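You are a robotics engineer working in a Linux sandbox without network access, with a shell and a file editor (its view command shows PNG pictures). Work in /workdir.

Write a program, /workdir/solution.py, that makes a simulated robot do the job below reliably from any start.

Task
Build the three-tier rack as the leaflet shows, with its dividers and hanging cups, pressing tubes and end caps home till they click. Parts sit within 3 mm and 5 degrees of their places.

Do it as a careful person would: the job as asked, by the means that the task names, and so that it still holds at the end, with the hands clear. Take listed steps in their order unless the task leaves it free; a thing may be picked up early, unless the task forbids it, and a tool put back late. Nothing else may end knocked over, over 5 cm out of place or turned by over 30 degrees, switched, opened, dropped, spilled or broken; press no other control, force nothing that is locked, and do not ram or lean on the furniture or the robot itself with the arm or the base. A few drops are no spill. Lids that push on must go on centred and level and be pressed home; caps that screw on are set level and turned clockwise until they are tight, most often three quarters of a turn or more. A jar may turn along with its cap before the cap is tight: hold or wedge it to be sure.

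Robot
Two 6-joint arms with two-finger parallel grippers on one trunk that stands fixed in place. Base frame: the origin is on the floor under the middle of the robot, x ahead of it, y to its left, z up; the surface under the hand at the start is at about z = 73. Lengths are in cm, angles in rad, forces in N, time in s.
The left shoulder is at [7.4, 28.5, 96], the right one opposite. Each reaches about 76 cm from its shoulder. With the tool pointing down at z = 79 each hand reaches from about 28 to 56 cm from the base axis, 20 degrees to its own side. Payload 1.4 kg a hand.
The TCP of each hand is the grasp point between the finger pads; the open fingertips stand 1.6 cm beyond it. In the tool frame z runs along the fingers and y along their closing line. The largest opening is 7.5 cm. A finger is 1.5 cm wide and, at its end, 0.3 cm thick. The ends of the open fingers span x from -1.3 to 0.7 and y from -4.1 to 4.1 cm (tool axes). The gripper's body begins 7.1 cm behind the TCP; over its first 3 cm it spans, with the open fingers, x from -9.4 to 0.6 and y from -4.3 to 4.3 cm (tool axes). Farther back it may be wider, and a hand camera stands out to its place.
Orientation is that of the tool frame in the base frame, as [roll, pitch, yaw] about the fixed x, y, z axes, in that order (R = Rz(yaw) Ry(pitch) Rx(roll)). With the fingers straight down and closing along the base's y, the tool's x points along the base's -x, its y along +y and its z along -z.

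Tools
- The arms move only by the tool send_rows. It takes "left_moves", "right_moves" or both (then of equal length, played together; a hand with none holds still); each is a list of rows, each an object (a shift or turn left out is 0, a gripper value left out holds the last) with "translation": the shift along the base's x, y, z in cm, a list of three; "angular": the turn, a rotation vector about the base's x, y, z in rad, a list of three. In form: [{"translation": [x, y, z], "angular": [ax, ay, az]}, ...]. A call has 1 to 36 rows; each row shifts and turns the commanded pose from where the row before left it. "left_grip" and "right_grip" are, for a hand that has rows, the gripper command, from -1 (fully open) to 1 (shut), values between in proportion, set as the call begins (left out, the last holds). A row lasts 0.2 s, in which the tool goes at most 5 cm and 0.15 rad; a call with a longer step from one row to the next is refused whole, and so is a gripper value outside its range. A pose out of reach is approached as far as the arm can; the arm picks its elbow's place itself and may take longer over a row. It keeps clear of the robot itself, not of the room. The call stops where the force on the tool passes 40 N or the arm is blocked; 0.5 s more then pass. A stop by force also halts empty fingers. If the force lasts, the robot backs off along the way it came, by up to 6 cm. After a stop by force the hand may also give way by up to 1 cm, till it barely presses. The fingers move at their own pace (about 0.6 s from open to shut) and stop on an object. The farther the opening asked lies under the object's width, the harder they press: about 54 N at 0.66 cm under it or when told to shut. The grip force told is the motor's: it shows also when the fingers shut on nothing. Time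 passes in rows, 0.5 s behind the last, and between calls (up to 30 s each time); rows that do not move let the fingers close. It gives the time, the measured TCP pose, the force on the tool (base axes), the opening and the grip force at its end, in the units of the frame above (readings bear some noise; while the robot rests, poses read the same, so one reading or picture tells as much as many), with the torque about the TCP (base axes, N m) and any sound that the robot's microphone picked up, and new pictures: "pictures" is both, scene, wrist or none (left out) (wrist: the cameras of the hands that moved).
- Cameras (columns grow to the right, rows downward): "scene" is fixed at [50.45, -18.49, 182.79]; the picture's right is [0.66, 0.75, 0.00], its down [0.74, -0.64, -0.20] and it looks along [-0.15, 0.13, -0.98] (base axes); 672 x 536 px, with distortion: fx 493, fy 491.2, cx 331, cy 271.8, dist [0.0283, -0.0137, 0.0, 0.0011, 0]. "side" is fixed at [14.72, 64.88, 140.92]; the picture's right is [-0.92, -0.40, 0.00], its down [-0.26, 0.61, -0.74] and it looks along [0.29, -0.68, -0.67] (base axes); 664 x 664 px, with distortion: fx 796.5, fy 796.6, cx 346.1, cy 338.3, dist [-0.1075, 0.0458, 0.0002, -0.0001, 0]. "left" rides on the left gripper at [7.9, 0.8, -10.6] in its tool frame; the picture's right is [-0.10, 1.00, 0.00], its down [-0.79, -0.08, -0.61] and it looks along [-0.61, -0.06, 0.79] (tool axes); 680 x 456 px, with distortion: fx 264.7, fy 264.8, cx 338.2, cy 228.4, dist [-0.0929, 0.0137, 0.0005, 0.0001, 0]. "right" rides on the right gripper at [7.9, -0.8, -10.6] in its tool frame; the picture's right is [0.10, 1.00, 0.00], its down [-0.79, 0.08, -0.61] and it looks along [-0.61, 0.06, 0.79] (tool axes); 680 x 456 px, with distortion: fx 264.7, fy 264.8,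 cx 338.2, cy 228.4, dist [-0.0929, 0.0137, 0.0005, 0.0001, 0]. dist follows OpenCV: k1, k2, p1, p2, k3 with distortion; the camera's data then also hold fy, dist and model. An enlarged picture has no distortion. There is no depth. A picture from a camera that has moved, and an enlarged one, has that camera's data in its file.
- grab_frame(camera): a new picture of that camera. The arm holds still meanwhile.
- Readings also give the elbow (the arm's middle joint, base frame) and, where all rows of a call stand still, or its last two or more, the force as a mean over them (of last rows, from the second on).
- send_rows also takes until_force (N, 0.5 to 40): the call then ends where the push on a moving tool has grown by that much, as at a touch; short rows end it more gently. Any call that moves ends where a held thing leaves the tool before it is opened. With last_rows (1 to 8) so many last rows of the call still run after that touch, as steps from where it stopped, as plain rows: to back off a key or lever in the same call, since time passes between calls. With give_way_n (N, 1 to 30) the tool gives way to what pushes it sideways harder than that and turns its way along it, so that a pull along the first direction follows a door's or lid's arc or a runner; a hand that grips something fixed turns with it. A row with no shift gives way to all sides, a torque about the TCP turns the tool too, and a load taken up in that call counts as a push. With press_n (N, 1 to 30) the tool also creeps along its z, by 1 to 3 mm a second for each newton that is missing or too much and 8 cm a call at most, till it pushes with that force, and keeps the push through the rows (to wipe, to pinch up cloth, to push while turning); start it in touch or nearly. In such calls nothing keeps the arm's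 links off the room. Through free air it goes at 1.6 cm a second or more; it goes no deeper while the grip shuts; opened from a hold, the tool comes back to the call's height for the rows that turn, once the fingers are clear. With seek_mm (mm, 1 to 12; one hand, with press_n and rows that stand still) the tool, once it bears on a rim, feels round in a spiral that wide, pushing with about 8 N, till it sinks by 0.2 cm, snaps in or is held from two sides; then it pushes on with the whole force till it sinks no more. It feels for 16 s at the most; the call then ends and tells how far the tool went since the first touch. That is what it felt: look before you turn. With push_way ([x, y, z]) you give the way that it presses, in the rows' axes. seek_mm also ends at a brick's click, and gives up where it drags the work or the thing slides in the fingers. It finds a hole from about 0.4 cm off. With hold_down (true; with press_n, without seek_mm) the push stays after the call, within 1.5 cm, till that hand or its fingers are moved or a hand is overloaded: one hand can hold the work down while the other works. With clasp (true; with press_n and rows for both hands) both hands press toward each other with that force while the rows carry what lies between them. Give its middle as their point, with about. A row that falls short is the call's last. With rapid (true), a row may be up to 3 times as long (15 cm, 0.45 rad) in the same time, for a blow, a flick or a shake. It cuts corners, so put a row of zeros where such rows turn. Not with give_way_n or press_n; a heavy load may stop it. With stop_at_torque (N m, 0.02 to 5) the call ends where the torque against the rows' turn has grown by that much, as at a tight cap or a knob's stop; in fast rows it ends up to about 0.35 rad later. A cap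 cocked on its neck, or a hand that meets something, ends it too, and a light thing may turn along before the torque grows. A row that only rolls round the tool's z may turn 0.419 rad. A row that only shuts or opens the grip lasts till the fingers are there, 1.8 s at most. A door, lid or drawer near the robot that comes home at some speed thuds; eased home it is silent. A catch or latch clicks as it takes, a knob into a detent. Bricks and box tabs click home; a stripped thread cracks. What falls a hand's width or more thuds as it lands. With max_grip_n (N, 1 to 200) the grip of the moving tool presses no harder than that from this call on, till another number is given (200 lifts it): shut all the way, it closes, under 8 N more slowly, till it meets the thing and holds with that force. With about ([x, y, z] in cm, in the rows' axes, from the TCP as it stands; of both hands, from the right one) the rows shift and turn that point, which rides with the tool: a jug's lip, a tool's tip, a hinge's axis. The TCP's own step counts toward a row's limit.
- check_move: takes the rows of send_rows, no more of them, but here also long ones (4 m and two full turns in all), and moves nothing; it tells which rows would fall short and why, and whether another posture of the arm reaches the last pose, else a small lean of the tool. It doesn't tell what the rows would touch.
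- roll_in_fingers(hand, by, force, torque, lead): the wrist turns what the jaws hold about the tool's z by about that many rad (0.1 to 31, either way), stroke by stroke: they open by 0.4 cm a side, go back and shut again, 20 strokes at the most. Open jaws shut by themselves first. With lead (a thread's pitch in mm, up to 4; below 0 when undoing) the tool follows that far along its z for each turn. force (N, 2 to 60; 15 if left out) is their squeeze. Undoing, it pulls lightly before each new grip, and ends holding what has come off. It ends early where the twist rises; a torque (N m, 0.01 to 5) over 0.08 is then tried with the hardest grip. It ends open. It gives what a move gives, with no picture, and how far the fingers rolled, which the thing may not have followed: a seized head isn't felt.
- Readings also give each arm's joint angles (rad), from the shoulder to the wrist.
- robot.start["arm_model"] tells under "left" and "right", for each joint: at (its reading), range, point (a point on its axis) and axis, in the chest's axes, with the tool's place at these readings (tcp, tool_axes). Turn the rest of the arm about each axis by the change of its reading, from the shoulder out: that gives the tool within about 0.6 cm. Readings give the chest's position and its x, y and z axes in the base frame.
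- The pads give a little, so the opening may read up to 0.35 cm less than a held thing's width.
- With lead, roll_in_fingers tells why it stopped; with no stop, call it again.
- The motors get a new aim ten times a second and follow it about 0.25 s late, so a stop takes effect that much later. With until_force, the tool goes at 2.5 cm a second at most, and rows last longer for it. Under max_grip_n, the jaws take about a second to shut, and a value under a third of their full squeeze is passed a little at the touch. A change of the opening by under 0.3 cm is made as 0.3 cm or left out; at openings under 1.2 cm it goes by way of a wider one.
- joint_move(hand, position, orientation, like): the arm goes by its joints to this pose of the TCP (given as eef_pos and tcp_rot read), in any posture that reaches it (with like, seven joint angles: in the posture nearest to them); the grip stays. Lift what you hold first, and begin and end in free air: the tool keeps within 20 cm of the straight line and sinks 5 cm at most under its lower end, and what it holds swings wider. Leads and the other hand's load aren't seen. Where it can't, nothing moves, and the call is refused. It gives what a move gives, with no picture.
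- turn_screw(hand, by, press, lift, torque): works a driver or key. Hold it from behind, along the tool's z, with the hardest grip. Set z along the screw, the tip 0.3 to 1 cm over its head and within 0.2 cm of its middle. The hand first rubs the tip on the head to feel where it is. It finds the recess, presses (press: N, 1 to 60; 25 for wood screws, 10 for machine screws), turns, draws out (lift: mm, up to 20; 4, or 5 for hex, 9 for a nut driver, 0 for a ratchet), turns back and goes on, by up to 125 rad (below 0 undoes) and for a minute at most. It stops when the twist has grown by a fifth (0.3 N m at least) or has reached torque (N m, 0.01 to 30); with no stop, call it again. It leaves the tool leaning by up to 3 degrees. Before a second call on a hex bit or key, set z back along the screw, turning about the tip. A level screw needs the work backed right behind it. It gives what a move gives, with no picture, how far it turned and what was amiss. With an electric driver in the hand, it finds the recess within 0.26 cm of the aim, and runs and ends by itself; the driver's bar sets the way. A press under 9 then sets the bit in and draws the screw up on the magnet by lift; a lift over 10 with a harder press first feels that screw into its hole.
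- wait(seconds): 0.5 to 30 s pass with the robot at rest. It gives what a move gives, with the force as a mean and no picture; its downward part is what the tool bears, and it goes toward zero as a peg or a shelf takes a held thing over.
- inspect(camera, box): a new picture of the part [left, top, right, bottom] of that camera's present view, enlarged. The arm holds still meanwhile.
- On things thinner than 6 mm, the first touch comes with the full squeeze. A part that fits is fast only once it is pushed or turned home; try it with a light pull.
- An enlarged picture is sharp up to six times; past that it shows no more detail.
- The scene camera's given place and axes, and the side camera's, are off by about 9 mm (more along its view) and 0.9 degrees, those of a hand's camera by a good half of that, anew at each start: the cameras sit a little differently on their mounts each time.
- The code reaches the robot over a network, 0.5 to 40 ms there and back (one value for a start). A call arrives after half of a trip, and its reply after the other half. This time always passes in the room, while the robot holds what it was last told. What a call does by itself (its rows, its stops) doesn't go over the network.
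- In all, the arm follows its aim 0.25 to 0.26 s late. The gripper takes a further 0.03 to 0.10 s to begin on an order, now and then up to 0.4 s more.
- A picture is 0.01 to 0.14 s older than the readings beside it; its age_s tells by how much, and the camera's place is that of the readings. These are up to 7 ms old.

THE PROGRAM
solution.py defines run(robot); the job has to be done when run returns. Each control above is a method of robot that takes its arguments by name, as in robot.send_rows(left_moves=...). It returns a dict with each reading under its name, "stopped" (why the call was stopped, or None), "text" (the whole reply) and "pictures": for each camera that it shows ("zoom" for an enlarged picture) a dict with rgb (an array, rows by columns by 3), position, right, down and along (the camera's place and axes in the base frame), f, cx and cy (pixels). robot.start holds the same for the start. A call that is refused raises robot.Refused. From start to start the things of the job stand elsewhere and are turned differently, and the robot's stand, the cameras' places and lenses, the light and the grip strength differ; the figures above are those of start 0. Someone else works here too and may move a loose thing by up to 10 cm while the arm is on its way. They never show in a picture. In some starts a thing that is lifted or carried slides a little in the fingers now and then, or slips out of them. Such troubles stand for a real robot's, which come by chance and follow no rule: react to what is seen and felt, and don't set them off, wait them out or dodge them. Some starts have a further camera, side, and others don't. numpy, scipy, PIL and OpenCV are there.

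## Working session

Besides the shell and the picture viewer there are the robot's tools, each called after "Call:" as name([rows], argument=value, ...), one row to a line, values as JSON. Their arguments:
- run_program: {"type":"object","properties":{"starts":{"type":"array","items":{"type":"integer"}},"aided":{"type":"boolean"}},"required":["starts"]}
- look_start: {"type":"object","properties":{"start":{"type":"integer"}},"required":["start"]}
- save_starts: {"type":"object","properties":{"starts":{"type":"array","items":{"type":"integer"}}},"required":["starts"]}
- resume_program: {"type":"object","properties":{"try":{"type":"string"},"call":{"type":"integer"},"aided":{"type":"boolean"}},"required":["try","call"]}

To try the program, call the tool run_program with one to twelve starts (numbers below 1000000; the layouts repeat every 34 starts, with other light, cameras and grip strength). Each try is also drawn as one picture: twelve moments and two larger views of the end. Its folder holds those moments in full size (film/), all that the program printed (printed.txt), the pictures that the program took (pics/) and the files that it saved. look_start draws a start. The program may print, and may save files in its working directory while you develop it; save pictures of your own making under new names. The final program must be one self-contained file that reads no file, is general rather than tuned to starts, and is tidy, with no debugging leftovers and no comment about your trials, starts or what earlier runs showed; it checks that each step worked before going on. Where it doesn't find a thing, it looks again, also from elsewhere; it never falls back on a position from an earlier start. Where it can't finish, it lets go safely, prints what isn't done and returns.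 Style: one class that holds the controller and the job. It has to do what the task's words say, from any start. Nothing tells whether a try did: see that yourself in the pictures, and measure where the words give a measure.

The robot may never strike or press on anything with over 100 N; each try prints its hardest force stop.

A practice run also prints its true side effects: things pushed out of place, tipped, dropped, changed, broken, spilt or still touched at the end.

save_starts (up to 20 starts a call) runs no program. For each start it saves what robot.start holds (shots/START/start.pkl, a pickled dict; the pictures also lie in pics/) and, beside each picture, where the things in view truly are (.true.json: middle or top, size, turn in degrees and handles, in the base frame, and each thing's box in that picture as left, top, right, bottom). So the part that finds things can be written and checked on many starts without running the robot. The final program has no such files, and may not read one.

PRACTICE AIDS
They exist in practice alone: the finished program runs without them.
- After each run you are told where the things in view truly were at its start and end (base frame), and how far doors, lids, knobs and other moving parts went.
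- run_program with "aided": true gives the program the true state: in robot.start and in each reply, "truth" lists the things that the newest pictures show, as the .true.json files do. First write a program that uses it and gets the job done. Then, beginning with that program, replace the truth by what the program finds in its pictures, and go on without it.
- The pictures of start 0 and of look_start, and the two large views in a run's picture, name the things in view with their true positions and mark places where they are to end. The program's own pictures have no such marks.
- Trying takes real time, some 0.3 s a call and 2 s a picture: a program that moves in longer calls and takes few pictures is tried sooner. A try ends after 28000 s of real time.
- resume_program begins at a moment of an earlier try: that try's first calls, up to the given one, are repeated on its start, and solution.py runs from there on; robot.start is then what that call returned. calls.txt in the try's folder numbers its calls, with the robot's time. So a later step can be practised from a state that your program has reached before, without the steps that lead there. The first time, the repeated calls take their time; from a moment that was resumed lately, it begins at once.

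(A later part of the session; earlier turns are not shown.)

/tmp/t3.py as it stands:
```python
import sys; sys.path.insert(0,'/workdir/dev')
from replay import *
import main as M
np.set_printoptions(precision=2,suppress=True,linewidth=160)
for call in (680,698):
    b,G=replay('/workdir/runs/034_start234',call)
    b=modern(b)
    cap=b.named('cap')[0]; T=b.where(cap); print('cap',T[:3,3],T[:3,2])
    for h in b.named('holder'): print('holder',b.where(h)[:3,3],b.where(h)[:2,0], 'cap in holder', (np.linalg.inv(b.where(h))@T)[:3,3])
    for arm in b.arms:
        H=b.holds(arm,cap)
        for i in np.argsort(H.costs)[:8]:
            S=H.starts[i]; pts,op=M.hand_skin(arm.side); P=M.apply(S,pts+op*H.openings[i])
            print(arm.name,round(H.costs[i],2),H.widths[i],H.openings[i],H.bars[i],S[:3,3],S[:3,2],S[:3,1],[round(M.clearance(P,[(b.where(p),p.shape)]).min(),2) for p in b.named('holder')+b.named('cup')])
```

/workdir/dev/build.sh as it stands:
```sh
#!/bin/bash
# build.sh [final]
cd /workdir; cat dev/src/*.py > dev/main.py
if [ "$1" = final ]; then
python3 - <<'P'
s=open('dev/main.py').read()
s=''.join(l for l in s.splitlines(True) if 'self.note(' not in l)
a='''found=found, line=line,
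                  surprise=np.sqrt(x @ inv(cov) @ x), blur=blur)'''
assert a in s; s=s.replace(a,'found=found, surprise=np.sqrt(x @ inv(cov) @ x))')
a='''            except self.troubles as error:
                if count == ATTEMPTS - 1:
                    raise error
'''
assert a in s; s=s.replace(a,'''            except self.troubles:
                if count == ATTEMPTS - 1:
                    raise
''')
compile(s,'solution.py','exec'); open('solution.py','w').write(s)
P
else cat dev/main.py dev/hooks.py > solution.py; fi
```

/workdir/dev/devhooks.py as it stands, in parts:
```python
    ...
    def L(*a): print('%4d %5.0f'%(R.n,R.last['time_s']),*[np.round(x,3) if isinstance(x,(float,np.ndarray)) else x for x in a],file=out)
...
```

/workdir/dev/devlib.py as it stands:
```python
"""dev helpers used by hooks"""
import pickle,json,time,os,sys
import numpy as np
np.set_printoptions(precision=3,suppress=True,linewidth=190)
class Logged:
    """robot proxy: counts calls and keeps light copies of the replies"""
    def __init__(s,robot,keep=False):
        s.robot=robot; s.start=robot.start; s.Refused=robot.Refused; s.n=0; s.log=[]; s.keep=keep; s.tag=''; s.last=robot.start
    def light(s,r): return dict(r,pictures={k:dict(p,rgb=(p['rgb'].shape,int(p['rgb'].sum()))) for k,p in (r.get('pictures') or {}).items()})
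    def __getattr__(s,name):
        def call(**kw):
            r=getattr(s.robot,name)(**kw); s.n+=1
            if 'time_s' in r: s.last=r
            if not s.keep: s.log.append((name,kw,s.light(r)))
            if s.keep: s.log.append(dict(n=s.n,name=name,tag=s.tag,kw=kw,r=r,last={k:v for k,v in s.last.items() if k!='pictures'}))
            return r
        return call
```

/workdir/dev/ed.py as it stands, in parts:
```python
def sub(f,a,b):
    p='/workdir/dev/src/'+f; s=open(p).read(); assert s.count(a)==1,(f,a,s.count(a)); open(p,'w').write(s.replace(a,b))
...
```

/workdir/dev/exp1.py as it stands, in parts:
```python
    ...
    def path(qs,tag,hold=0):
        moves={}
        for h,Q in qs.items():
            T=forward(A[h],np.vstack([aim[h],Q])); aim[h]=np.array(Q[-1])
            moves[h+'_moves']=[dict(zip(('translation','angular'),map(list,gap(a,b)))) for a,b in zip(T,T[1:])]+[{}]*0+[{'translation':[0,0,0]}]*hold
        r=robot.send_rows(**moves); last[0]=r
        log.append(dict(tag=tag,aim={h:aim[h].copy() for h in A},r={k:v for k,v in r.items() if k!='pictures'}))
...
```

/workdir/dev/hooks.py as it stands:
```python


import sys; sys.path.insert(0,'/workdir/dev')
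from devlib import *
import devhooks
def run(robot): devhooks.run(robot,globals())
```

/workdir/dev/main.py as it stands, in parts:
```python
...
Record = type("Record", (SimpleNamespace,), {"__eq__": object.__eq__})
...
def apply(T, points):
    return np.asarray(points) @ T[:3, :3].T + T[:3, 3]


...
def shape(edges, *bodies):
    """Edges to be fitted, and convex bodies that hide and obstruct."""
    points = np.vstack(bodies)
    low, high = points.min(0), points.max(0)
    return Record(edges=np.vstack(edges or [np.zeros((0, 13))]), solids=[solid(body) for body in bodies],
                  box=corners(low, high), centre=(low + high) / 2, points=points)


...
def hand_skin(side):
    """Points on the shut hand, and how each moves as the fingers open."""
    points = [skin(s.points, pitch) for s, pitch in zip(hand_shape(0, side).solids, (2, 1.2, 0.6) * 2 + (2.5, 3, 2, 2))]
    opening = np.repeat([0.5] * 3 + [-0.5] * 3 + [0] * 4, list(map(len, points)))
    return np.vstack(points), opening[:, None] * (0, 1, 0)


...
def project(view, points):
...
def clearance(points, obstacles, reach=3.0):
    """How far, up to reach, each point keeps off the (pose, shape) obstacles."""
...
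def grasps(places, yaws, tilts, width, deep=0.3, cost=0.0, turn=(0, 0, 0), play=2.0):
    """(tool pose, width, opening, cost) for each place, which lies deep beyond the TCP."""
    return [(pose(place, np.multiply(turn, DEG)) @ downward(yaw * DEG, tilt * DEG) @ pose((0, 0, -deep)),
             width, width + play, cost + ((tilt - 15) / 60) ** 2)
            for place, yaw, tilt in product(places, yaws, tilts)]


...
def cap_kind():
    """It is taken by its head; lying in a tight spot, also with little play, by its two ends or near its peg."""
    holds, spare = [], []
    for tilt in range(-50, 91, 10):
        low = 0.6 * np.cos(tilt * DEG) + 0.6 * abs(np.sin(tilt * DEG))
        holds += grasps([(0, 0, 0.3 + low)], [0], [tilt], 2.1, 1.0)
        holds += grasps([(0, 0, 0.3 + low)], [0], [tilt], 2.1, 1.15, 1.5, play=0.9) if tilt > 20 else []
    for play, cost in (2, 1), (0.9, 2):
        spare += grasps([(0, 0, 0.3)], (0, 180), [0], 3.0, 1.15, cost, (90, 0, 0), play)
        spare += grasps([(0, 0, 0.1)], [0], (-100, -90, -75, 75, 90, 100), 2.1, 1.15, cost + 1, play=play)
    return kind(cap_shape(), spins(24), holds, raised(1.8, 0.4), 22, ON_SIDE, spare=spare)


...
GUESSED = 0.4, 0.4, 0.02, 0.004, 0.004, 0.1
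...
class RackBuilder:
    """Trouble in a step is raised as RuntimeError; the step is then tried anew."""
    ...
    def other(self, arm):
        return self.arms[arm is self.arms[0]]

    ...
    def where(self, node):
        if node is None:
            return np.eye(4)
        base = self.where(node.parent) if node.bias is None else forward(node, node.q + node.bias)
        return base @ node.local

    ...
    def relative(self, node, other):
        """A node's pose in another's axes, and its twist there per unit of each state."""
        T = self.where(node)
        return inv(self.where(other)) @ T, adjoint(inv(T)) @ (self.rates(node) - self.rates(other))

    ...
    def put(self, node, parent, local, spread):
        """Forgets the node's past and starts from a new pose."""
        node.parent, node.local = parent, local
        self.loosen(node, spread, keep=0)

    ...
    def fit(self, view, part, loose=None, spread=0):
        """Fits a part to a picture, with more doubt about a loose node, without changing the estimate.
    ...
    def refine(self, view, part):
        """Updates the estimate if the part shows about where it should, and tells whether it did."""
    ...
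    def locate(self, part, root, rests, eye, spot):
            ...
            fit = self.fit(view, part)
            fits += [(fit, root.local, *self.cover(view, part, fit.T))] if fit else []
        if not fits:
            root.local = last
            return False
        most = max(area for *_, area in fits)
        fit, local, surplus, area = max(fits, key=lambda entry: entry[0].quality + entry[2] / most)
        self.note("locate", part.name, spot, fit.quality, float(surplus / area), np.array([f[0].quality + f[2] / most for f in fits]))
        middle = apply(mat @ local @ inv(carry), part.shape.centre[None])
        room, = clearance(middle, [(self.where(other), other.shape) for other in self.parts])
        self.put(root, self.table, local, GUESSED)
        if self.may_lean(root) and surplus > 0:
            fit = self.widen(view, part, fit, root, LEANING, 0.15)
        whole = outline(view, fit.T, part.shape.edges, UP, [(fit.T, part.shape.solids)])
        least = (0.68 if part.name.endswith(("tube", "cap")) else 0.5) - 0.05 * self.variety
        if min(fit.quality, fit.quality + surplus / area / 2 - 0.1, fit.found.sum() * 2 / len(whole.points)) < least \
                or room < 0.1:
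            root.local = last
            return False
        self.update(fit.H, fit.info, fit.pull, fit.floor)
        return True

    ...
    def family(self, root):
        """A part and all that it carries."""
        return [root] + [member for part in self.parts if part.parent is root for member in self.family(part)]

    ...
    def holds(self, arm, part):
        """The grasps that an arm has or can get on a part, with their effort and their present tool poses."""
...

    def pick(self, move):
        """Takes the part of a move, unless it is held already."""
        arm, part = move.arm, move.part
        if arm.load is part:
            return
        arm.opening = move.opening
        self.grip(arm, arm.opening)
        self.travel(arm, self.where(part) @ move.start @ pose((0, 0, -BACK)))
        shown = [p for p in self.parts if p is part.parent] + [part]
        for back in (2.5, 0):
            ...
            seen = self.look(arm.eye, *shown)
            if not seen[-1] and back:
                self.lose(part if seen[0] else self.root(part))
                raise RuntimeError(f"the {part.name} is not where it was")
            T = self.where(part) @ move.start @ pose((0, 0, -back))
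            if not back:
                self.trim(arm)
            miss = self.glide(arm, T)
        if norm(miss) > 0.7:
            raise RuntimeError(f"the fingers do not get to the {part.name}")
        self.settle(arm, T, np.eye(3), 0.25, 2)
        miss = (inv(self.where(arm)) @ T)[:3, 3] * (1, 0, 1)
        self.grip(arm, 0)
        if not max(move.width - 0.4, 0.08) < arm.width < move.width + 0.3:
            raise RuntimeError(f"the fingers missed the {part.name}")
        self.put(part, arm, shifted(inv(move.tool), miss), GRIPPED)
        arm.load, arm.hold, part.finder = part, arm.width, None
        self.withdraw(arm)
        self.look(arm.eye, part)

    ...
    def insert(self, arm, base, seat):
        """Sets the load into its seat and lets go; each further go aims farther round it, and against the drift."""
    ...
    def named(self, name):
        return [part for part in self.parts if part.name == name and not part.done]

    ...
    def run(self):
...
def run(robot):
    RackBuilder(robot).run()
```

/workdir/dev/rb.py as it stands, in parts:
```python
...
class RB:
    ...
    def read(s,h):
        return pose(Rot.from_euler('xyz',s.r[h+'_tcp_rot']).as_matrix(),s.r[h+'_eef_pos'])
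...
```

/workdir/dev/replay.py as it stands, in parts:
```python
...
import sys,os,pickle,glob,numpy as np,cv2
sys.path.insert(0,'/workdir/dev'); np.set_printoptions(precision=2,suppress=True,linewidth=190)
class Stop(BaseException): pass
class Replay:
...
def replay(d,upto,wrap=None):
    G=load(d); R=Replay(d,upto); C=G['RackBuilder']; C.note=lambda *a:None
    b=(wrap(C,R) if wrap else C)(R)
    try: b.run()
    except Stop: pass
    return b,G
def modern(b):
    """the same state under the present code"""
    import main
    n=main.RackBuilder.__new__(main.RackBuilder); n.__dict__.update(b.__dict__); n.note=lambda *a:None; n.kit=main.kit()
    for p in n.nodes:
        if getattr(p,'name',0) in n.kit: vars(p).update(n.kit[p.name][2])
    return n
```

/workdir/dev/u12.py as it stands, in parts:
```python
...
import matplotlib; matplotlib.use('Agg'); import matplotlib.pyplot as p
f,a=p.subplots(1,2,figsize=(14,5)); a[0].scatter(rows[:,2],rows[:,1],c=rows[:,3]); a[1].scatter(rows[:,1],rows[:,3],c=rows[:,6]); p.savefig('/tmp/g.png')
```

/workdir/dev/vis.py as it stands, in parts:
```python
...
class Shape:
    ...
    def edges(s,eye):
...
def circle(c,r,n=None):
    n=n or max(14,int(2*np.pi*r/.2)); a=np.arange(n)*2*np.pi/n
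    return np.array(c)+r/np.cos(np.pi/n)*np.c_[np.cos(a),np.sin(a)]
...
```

```bash
cd /workdir && sed -n 218,259p dev/src/a_geom.py; cat > /tmp/t4.py <<'E'
import sys; sys.path.insert(0,'/workdir/dev')
from replay import *
import main as M
views=[]
def wrap(C,R):
    class W(C):
        def picture(s,*a,**k):
            v=C.picture(s,*a,**k); views.append(v); return v
    return W
b,G=replay('/workdir/runs/034_start234',687,wrap)
b=modern(b); v=views[-1]; im=v.rgb[...,::-1].copy(); k=2
im=cv2.resize(im,None,fx=k,fy=k)
arm=b.arms[1]; back=np.linalg.inv(b.where(arm.eye))
def draw(P,c):
    for u in M.project(v,M.apply(back,P)): cv2.circle(im,tuple(((u+.5)*k).astype(int).tolist()),1,c,-1)
for p in b.named('holder')+b.named('cup')+b.named('cap'): draw(M.apply(b.where(p),p.shape.edges[:,:3]),(0,255,0))
pts,op=M.hand_skin(arm.side); P=pts+op*5.04; P=P[P[:,2]>0]
draw(M.apply(b.where(arm),P),(0,0,255))
cap=b.named('cap')[0]; H=b.holds(arm,cap); S=H.starts[H.costs.argmin()]
Q=M.apply(S,P); draw(Q[Q[:,2]<75.2],(255,0,0))
cv2.imwrite('/tmp/g.png',im)
h=b.named('holder')[0]; print(b.relative(cap,h)[0][:3,3]); print(b.refine(v,h)); print(b.relative(cap,h)[0][:3,3])
import pickle; del b.robot; del b.troubles
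E
timeout 550 python3 /tmp/t4.py
```

```text
    rings = block(a - bevel, b - bevel, bevel, height - bevel)
    return shape([loft(rings)], corners((-a, -b, 0), (a, b, height)))


FINGER = [(-4.55, 1.02, -4.76, 1.72), (-1.4, 0.83, -2.73, 0.63), (0.2, 0.71, -1.72, 0.41), (1.55, 0.63, -0.49, 0.28)]


def finger_rings(width):
    """Sections of the +y finger, from FINGER's height, two sides and thickness."""
    return [np.array([(near, width / 2 + thick, z), (far, width / 2 + 0.3 * thick, z),
                      (far, width / 2, z), (near, width / 2, z)]) for z, near, far, thick in FINGER]


def finger_edges(width):
    """The fingers' outline as their own camera sees it."""
    rings = finger_rings(width)
    edges = loft(rings + [np.tile(rings[-1].mean(0), (4, 1))], 0.1)
    x, y, z = edges[:, :3].T
    edges = edges[np.where(x > 0, y > width / 2 + 0.01, z > -2.5)]
    return np.r_[edges, edges * np.r_[np.tile((1, -1, 1), 3), 1, 1, -1, 1]]


@cache
def hand_shape(width, side):
    """Fingers, gripper body, wrist motors, and last the camera on its stick."""
    y = width / 2
    rings = [corners((-9.5, y, -7.6), (1.0, y + 3.4, -6))] + finger_rings(width)
    rings[1][1, 1] = y + 1.9
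    finger = [np.r_[rings[0], rings[1]], np.r_[rings[1], rings[2]],
              np.r_[rings[2], rings[4], rings[4] + (0, 0, 0.05)]]
    return shape([], *finger, *(f * (1, -1, 1) for f in finger),
                 corners((-9.5, -4.6, -9.4), (1.0, 4.6, -6.8)), corners((-7.6, -3.3, -22), (-1.2, 3.3, -9)),
                 corners((-2, side * 0.8 - 0.7, -13.5), (8, side * 0.8 + 0.7, -12)),
                 corners((6.9, side * 0.8 - 1.4, -14.1), (10.3, side * 0.8 + 1.4, -10.6)))


@cache
def hand_skin(side):
    """Points on the shut hand, and how each moves as the fingers open."""
    points = [skin(s.points, pitch) for s, pitch in zip(hand_shape(0, side).solids, (2, 1.2, 0.6) * 2 + (2.5, 3, 2, 2))]
    opening = np.repeat([0.5] * 3 + [-0.5] * 3 + [0] * 4, list(map(len, points)))
    return np.vstack(points), opening[:, None] * (0, 1, 0)
[4.14 7.8  1.09]
True
[4.33 7.76 1.07]
```

View /tmp/g.png

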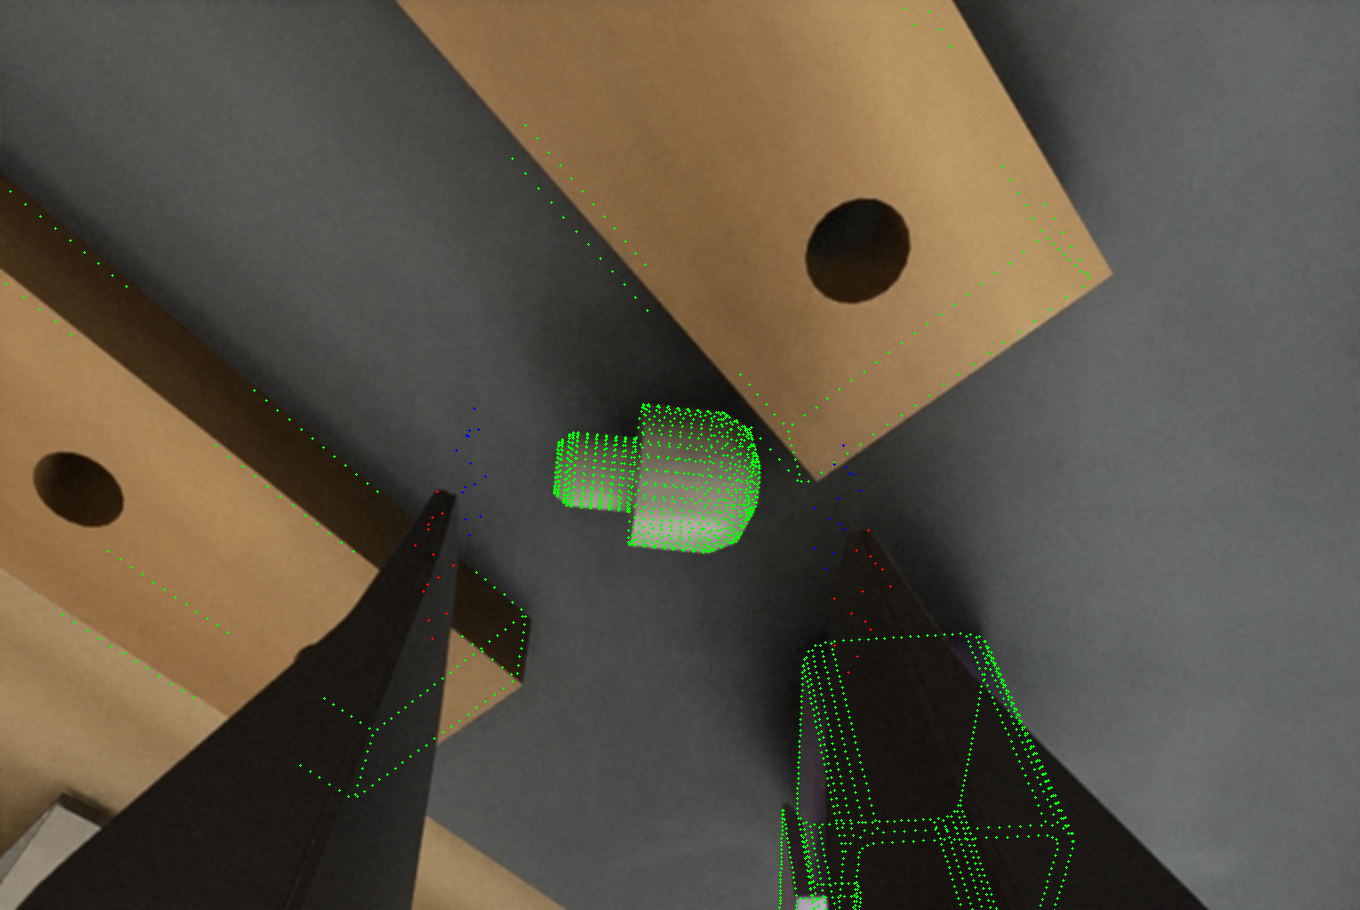

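```bash
cd /workdir && python3 - <<'E'
import sys; sys.path.insert(0,'dev')
from ed import *
sub('f_find.py','''        middle = apply(mat @ local @ inv(carry), part.shape.centre[None])
        room, = clearance(middle, [(self.where(other), other.shape) for other in self.parts])
        self.put(root, self.table, local, GUESSED)
''','''        self.put(root, self.table, local, GUESSED)
        camera, centre = self.where(eye), part.shape.centre
        ray = camera[:3, :3] @ apply(fit.T, centre)
        middle = camera[:3, 3] + ray * (apply(self.where(part), centre)[2] - camera[2, 3]) / ray[2]
        room, = clearance(middle[None], [(self.where(other), other.shape) for other in self.parts])
''')
sub('d_parts.py','''        spare += grasps([(0, 0, 0.3)], (0, 180), [0], 3.0, 1.15, cost, (90, 0, 0), play)
''','''        for x in (0, 0.4, -0.4):
            spare += grasps([(x, 0, 0.3)], (0, 180), [0], 3.0, 1.15, cost + abs(x) / 2, (90, 0, 0), play)
''')
sub('g_job.py','''        if norm(miss) > 0.7:
            raise RuntimeError(f"the fingers do not get to the {part.name}")
''','''        if norm(miss) > 0.7:
            self.shun(move, "do not get to")
''')
sub('g_job.py','''        if not max(move.width - 0.4, 0.08) < arm.width < move.width + 0.3:
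            raise RuntimeError(f"the fingers missed the {part.name}")
''','''        if not max(move.width - 0.4, 0.08) < arm.width < move.width + 0.3:
            self.shun(move, "missed")
''')
sub('g_job.py','''    def pick(self, move):
''','''    def shun(self, move, trouble):
        """Gives up a move, and makes its grasp a worse choice for that part."""
        part, same = move.part, np.isclose(move.part.grasps.tools, move.tool).all((1, 2))
        part.grasps = Record(**dict(vars(part.grasps), costs=part.grasps.costs + 1.5 * same))
        raise RuntimeError(f"the fingers {trouble} the {part.name}")

    def pick(self, move):
''')
E
dev/build.sh; timeout 550 python3 /tmp/t3.py; cat > /tmp/t5.py <<'E'
import sys; sys.path.insert(0,'/workdir/dev')
from replay import *
import main as M
d='/workdir/runs/034_start227'
R=Replay(d,20); M.RackBuilder.note=lambda s,*a:print(a) if a[0] in('locate','unpack') else None
b=M.RackBuilder(R)
try: b.run()
except (Stop,AssertionError) as e: print(repr(e))
for p in b.parts: print(p.name,b.where(p)[:3,3])
E
python3 /tmp/t5.py
```

```text
cap [ 44.42 -27.92  74.34] [-0.68  0.74  0.  ]
holder [ 40.36 -35.78  73.29] [1.   0.01] cap in holder [4.12 7.83 1.1 ]
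holder [ 50.58 -35.85  73.25] [1.   0.03] cap in holder [-5.96  8.09  1.05]
holder [50.56 22.5  73.28] [1. 0.] cap in holder [ -6.2  -50.41   0.98]
right 1.8 3.0 5.0 inf [ 44.22 -27.7   75.49] [-0.  0. -1.] [-0.68  0.74  0.  ] [np.float64(0.4), np.float64(1.24), np.float64(3.0), np.float64(3.0), np.float64(0.67)]
right 1.8 3.0 5.0 inf [ 44.28 -27.64  75.56] [ 0.19  0.18 -0.97] [-0.68  0.74  0.  ] [np.float64(0.57), np.float64(1.32), np.float64(3.0), np.float64(3.0), np.float64(1.19)]
right 2.5 3.0 5.0 inf [ 43.92 -27.97  75.49] [-0.  0. -1.] [-0.68  0.74  0.  ] [np.float64(0.13), np.float64(1.5), np.float64(3.0), np.float64(3.0), np.float64(1.0)]
right 3.18 3.0 3.9 inf [ 44.51 -27.43  75.49] [-0.  0. -1.] [-0.68  0.74  0.  ] [np.float64(0.26), np.float64(1.3), np.float64(3.0), np.float64(3.0), np.float64(0.69)]
right 6.68 2.1 3.0 inf [ 44.36 -27.43  75.42] [-0.01 -0.36 -0.93] [ 0.71  0.65 -0.26] [np.float64(0.13), np.float64(1.61), np.float64(3.0), np.float64(3.0), np.float64(0.7)]
right 7.33 2.1 3.0 inf [ 44.35 -27.85  75.49] [-0.  0. -1.] [0.74 0.68 0.  ] [np.float64(0.09), np.float64(1.69), np.float64(3.0), np.float64(3.0), np.float64(2.87)]
right 7.99 2.1 3.0 inf [ 44.27 -28.19  75.44] [ 0.07  0.3  -0.95] [0.71 0.65 0.26] [np.float64(0.08), np.float64(1.82), np.float64(3.0), np.float64(3.0), np.float64(3.0)]
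cap [ 44.43 -27.88  74.34] [-0.68  0.73  0.01]
holder [ 40.36 -35.79  73.3 ] [1.   0.01] cap in holder [4.13 7.88 1.09]
holder [ 50.59 -35.84  73.26] [1.   0.03] cap in holder [-5.95  8.12  1.04]
holder [50.56 22.5  73.29] [1. 0.] cap in holder [ -6.19 -50.37   0.97]
right 1.84 3.0 5.0 inf [ 44.3  -27.61  75.56] [ 0.18  0.18 -0.97] [-0.68  0.73  0.01] [np.float64(0.6), np.float64(1.3), np.float64(3.0), np.float64(3.0), np.float64(1.17)]
right 2.22 3.0 5.0 inf [ 44.23 -27.67  75.49] [-0.01  0.01 -1.  ] [-0.68  0.73  0.01] [np.float64(0.43), np.float64(1.22), np.float64(3.0), np.float64(3.0), np.float64(0.64)]
right 2.7 3.0 5.0 inf [ 43.94 -27.94  75.49] [-0.01  0.01 -1.  ] [-0.68  0.73  0.01] [np.float64(0.16), np.float64(1.47), np.float64(3.0), np.float64(3.0), np.float64(0.98)]
right 3.54 3.0 3.9 inf [ 44.23 -27.67  75.49] [-0.01  0.01 -1.  ] [-0.68  0.73  0.01] [np.float64(0.02), np.float64(1.53), np.float64(3.0), np.float64(3.0), np.float64(0.87)]
right 3.6 3.0 3.9 inf [ 44.52 -27.39  75.49] [-0.01  0.01 -1.  ] [-0.68  0.73  0.01] [np.float64(0.3), np.float64(1.27), np.float64(3.0), np.float64(3.0), np.float64(0.67)]
right 7.1 2.1 3.0 inf [ 44.37 -27.4   75.41] [-0.01 -0.35 -0.93] [ 0.71  0.66 -0.26] [np.float64(0.15), np.float64(1.59), np.float64(3.0), np.float64(3.0), np.float64(0.67)]
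right 7.82 2.1 3.0 inf [ 44.37 -27.81  75.49] [-0.01  0.01 -1.  ] [0.73 0.68 0.  ] [np.float64(0.11), np.float64(1.67), np.float64(3.0), np.float64(3.0), np.float64(2.84)]
right 8.35 2.1 3.0 inf [ 44.5  -27.96  75.47] [-0.12  0.13 -0.98] [0.73 0.68 0.  ] [np.float64(0.08), np.float64(1.27), np.float64(3.0), np.float64(3.0), np.float64(3.0)]
('locate', 'green tray', array([27.7, 27.2, 75.4]), np.float64(0.8591065292096219), 0.9146374464035034, array([1.69, 1.69, 0.51, 0.34]))
('locate', 'pink tray', array([ 28.48, -33.91,  75.37]), np.float64(0.8995271867612293), 0.94146728515625, array([1.82, 1.82, 0.6 , 0.25]))
('locate', 'cream tray', array([44.8 ,  3.08, 75.36]), np.float64(0.8656716417910447), 0.9444990754127502, array([1.78, 1.78, 0.58, 0.75]))
('locate', 'cup', array([39.53, -8.92, 75.99]), np.float64(0.780045351473923), 0.7788895964622498, array([1.56, 1.4 , 1.56, 1.39]))
('locate', 'cup', array([26.93,  3.09, 75.99]), np.float64(0.9431818181818182), 0.6873838305473328, array([1.57, 1.13, 0.62, 0.68]))
('locate', 'holder', array([ 40.79, -26.  ,  74.47]), np.float64(0.955), 0.5871468186378479, array([ 1.53, -0.17, -0.23, -0.25]))
('unpack', {'white tube': array([0.1 , 0.2 , 0.19, 0.22]), 'blue tube': array([-0.29, -0.41, -0.33, -0.24]), 'cap': array([1.34, 1.36, 1.38, 1.33])})
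('locate', 'holder', array([ 51.18, -25.94,  74.47]), np.float64(0.84), 0.5650746822357178, array([1.4 , 0.55, 0.53, 0.14]))
('unpack', {'white tube': array([0.6 , 0.62, 0.65, 0.65]), 'blue tube': array([0.97, 1.02, 1.02, 1.  ]), 'cap': array([0., 0., 0., 0.])})
('locate', 'holder', array([ 56.76, -23.15,  74.47]), np.float64(0.94), 0.5694998502731323, array([1.49, 1.5 , 1.51, 0.55]))
Stop()
green tray [26.58 30.26 73.57]
pink tray [ 28.45 -33.53  73.57]
cream tray [46.34  3.17 73.57]
cup [39.68 -8.72 73.57]
cup [27.72  2.71 73.57]
holder [ 40.81 -25.86  73.57]
cap [ 40.78 -32.76  75.37]
cap [ 40.8  -28.16  75.37]
cap [ 40.82 -23.56  75.37]
cap [ 40.84 -18.96  75.37]
holder [ 51.3  -25.9   73.57]
blue tube [ 51.28 -32.8   75.37]
blue tube [ 51.3  -28.2   75.37]
blue tube [ 51.31 -23.6   75.37]
blue tube [ 51.33 -19.    75.37]
```

```bash
cd /workdir && grep -n -i "early" -B3 -A14 dev/*.py | grep -v "^dev/main" | cut -c1-220 | head -60; ls runs/034_start227 | head -20
```

```text
dev/devhooks.py-88-            cups=s.named(' '.join(MODE[1:]))
dev/devhooks.py-89-            for p in cups+cups[:1]:
dev/devhooks.py-90-                s.attempt(drop,p); s.attempt(right,p)
dev/devhooks.py:91:    class Early(Dev):
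dev/devhooks.py-92-        def build(s):
dev/devhooks.py-93-            s.attempt(s.survey); s.attempt(s.count_parts)
dev/devhooks.py-94-            if len(MODE)>1: s.attempt(s.lay_base); s.attempt(s.clear_site,s.where(s.base))
dev/devhooks.py:95:            L('EARLY done',[p.name for p in s.missing])
dev/devhooks.py:96:    try: dict(drop=Drop,early=Early,run=Dev)[MODE[0]](R).run()
dev/devhooks.py-97-    except Exception as e:
dev/devhooks.py-98-        L(traceback.format_exc()); print('ERR',str(e)[:100])
dev/devhooks.py-99-    L('cpu',time.process_time())
dev/devhooks.py-100-    if not FAKE: pickle.dump((R.light(robot.start),R.log),open('replies.pkl','wb'))
calls.txt
film
film.png
log.txt
ov
pics
printed.txt
replies.pkl
solution.py
survey.pkl
```

```bash
cd /workdir && python3 - <<'E'
s=open('dev/devhooks.py').read()
s=s.replace("""            L('EARLY done',[p.name for p in s.missing])
""","""            L('EARLY done',[p.name for p in s.missing])
            print('EST',*[f"{p.name.split()[0] if p.name!='holder' else 'H-'+p.carries[0][:1]}{len(s.family(p))-1 or ''} {s.where(p)[0,3]:.0f},{s.where(p)[1,3]:.0f};" for p in s.parts if p.parent is s.table],[p.name for p in s.missing])
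""")
open('dev/devhooks.py','w').write(s)
E
echo early > dev/mode.txt; dev/build.sh
```

```text
(no output)
```

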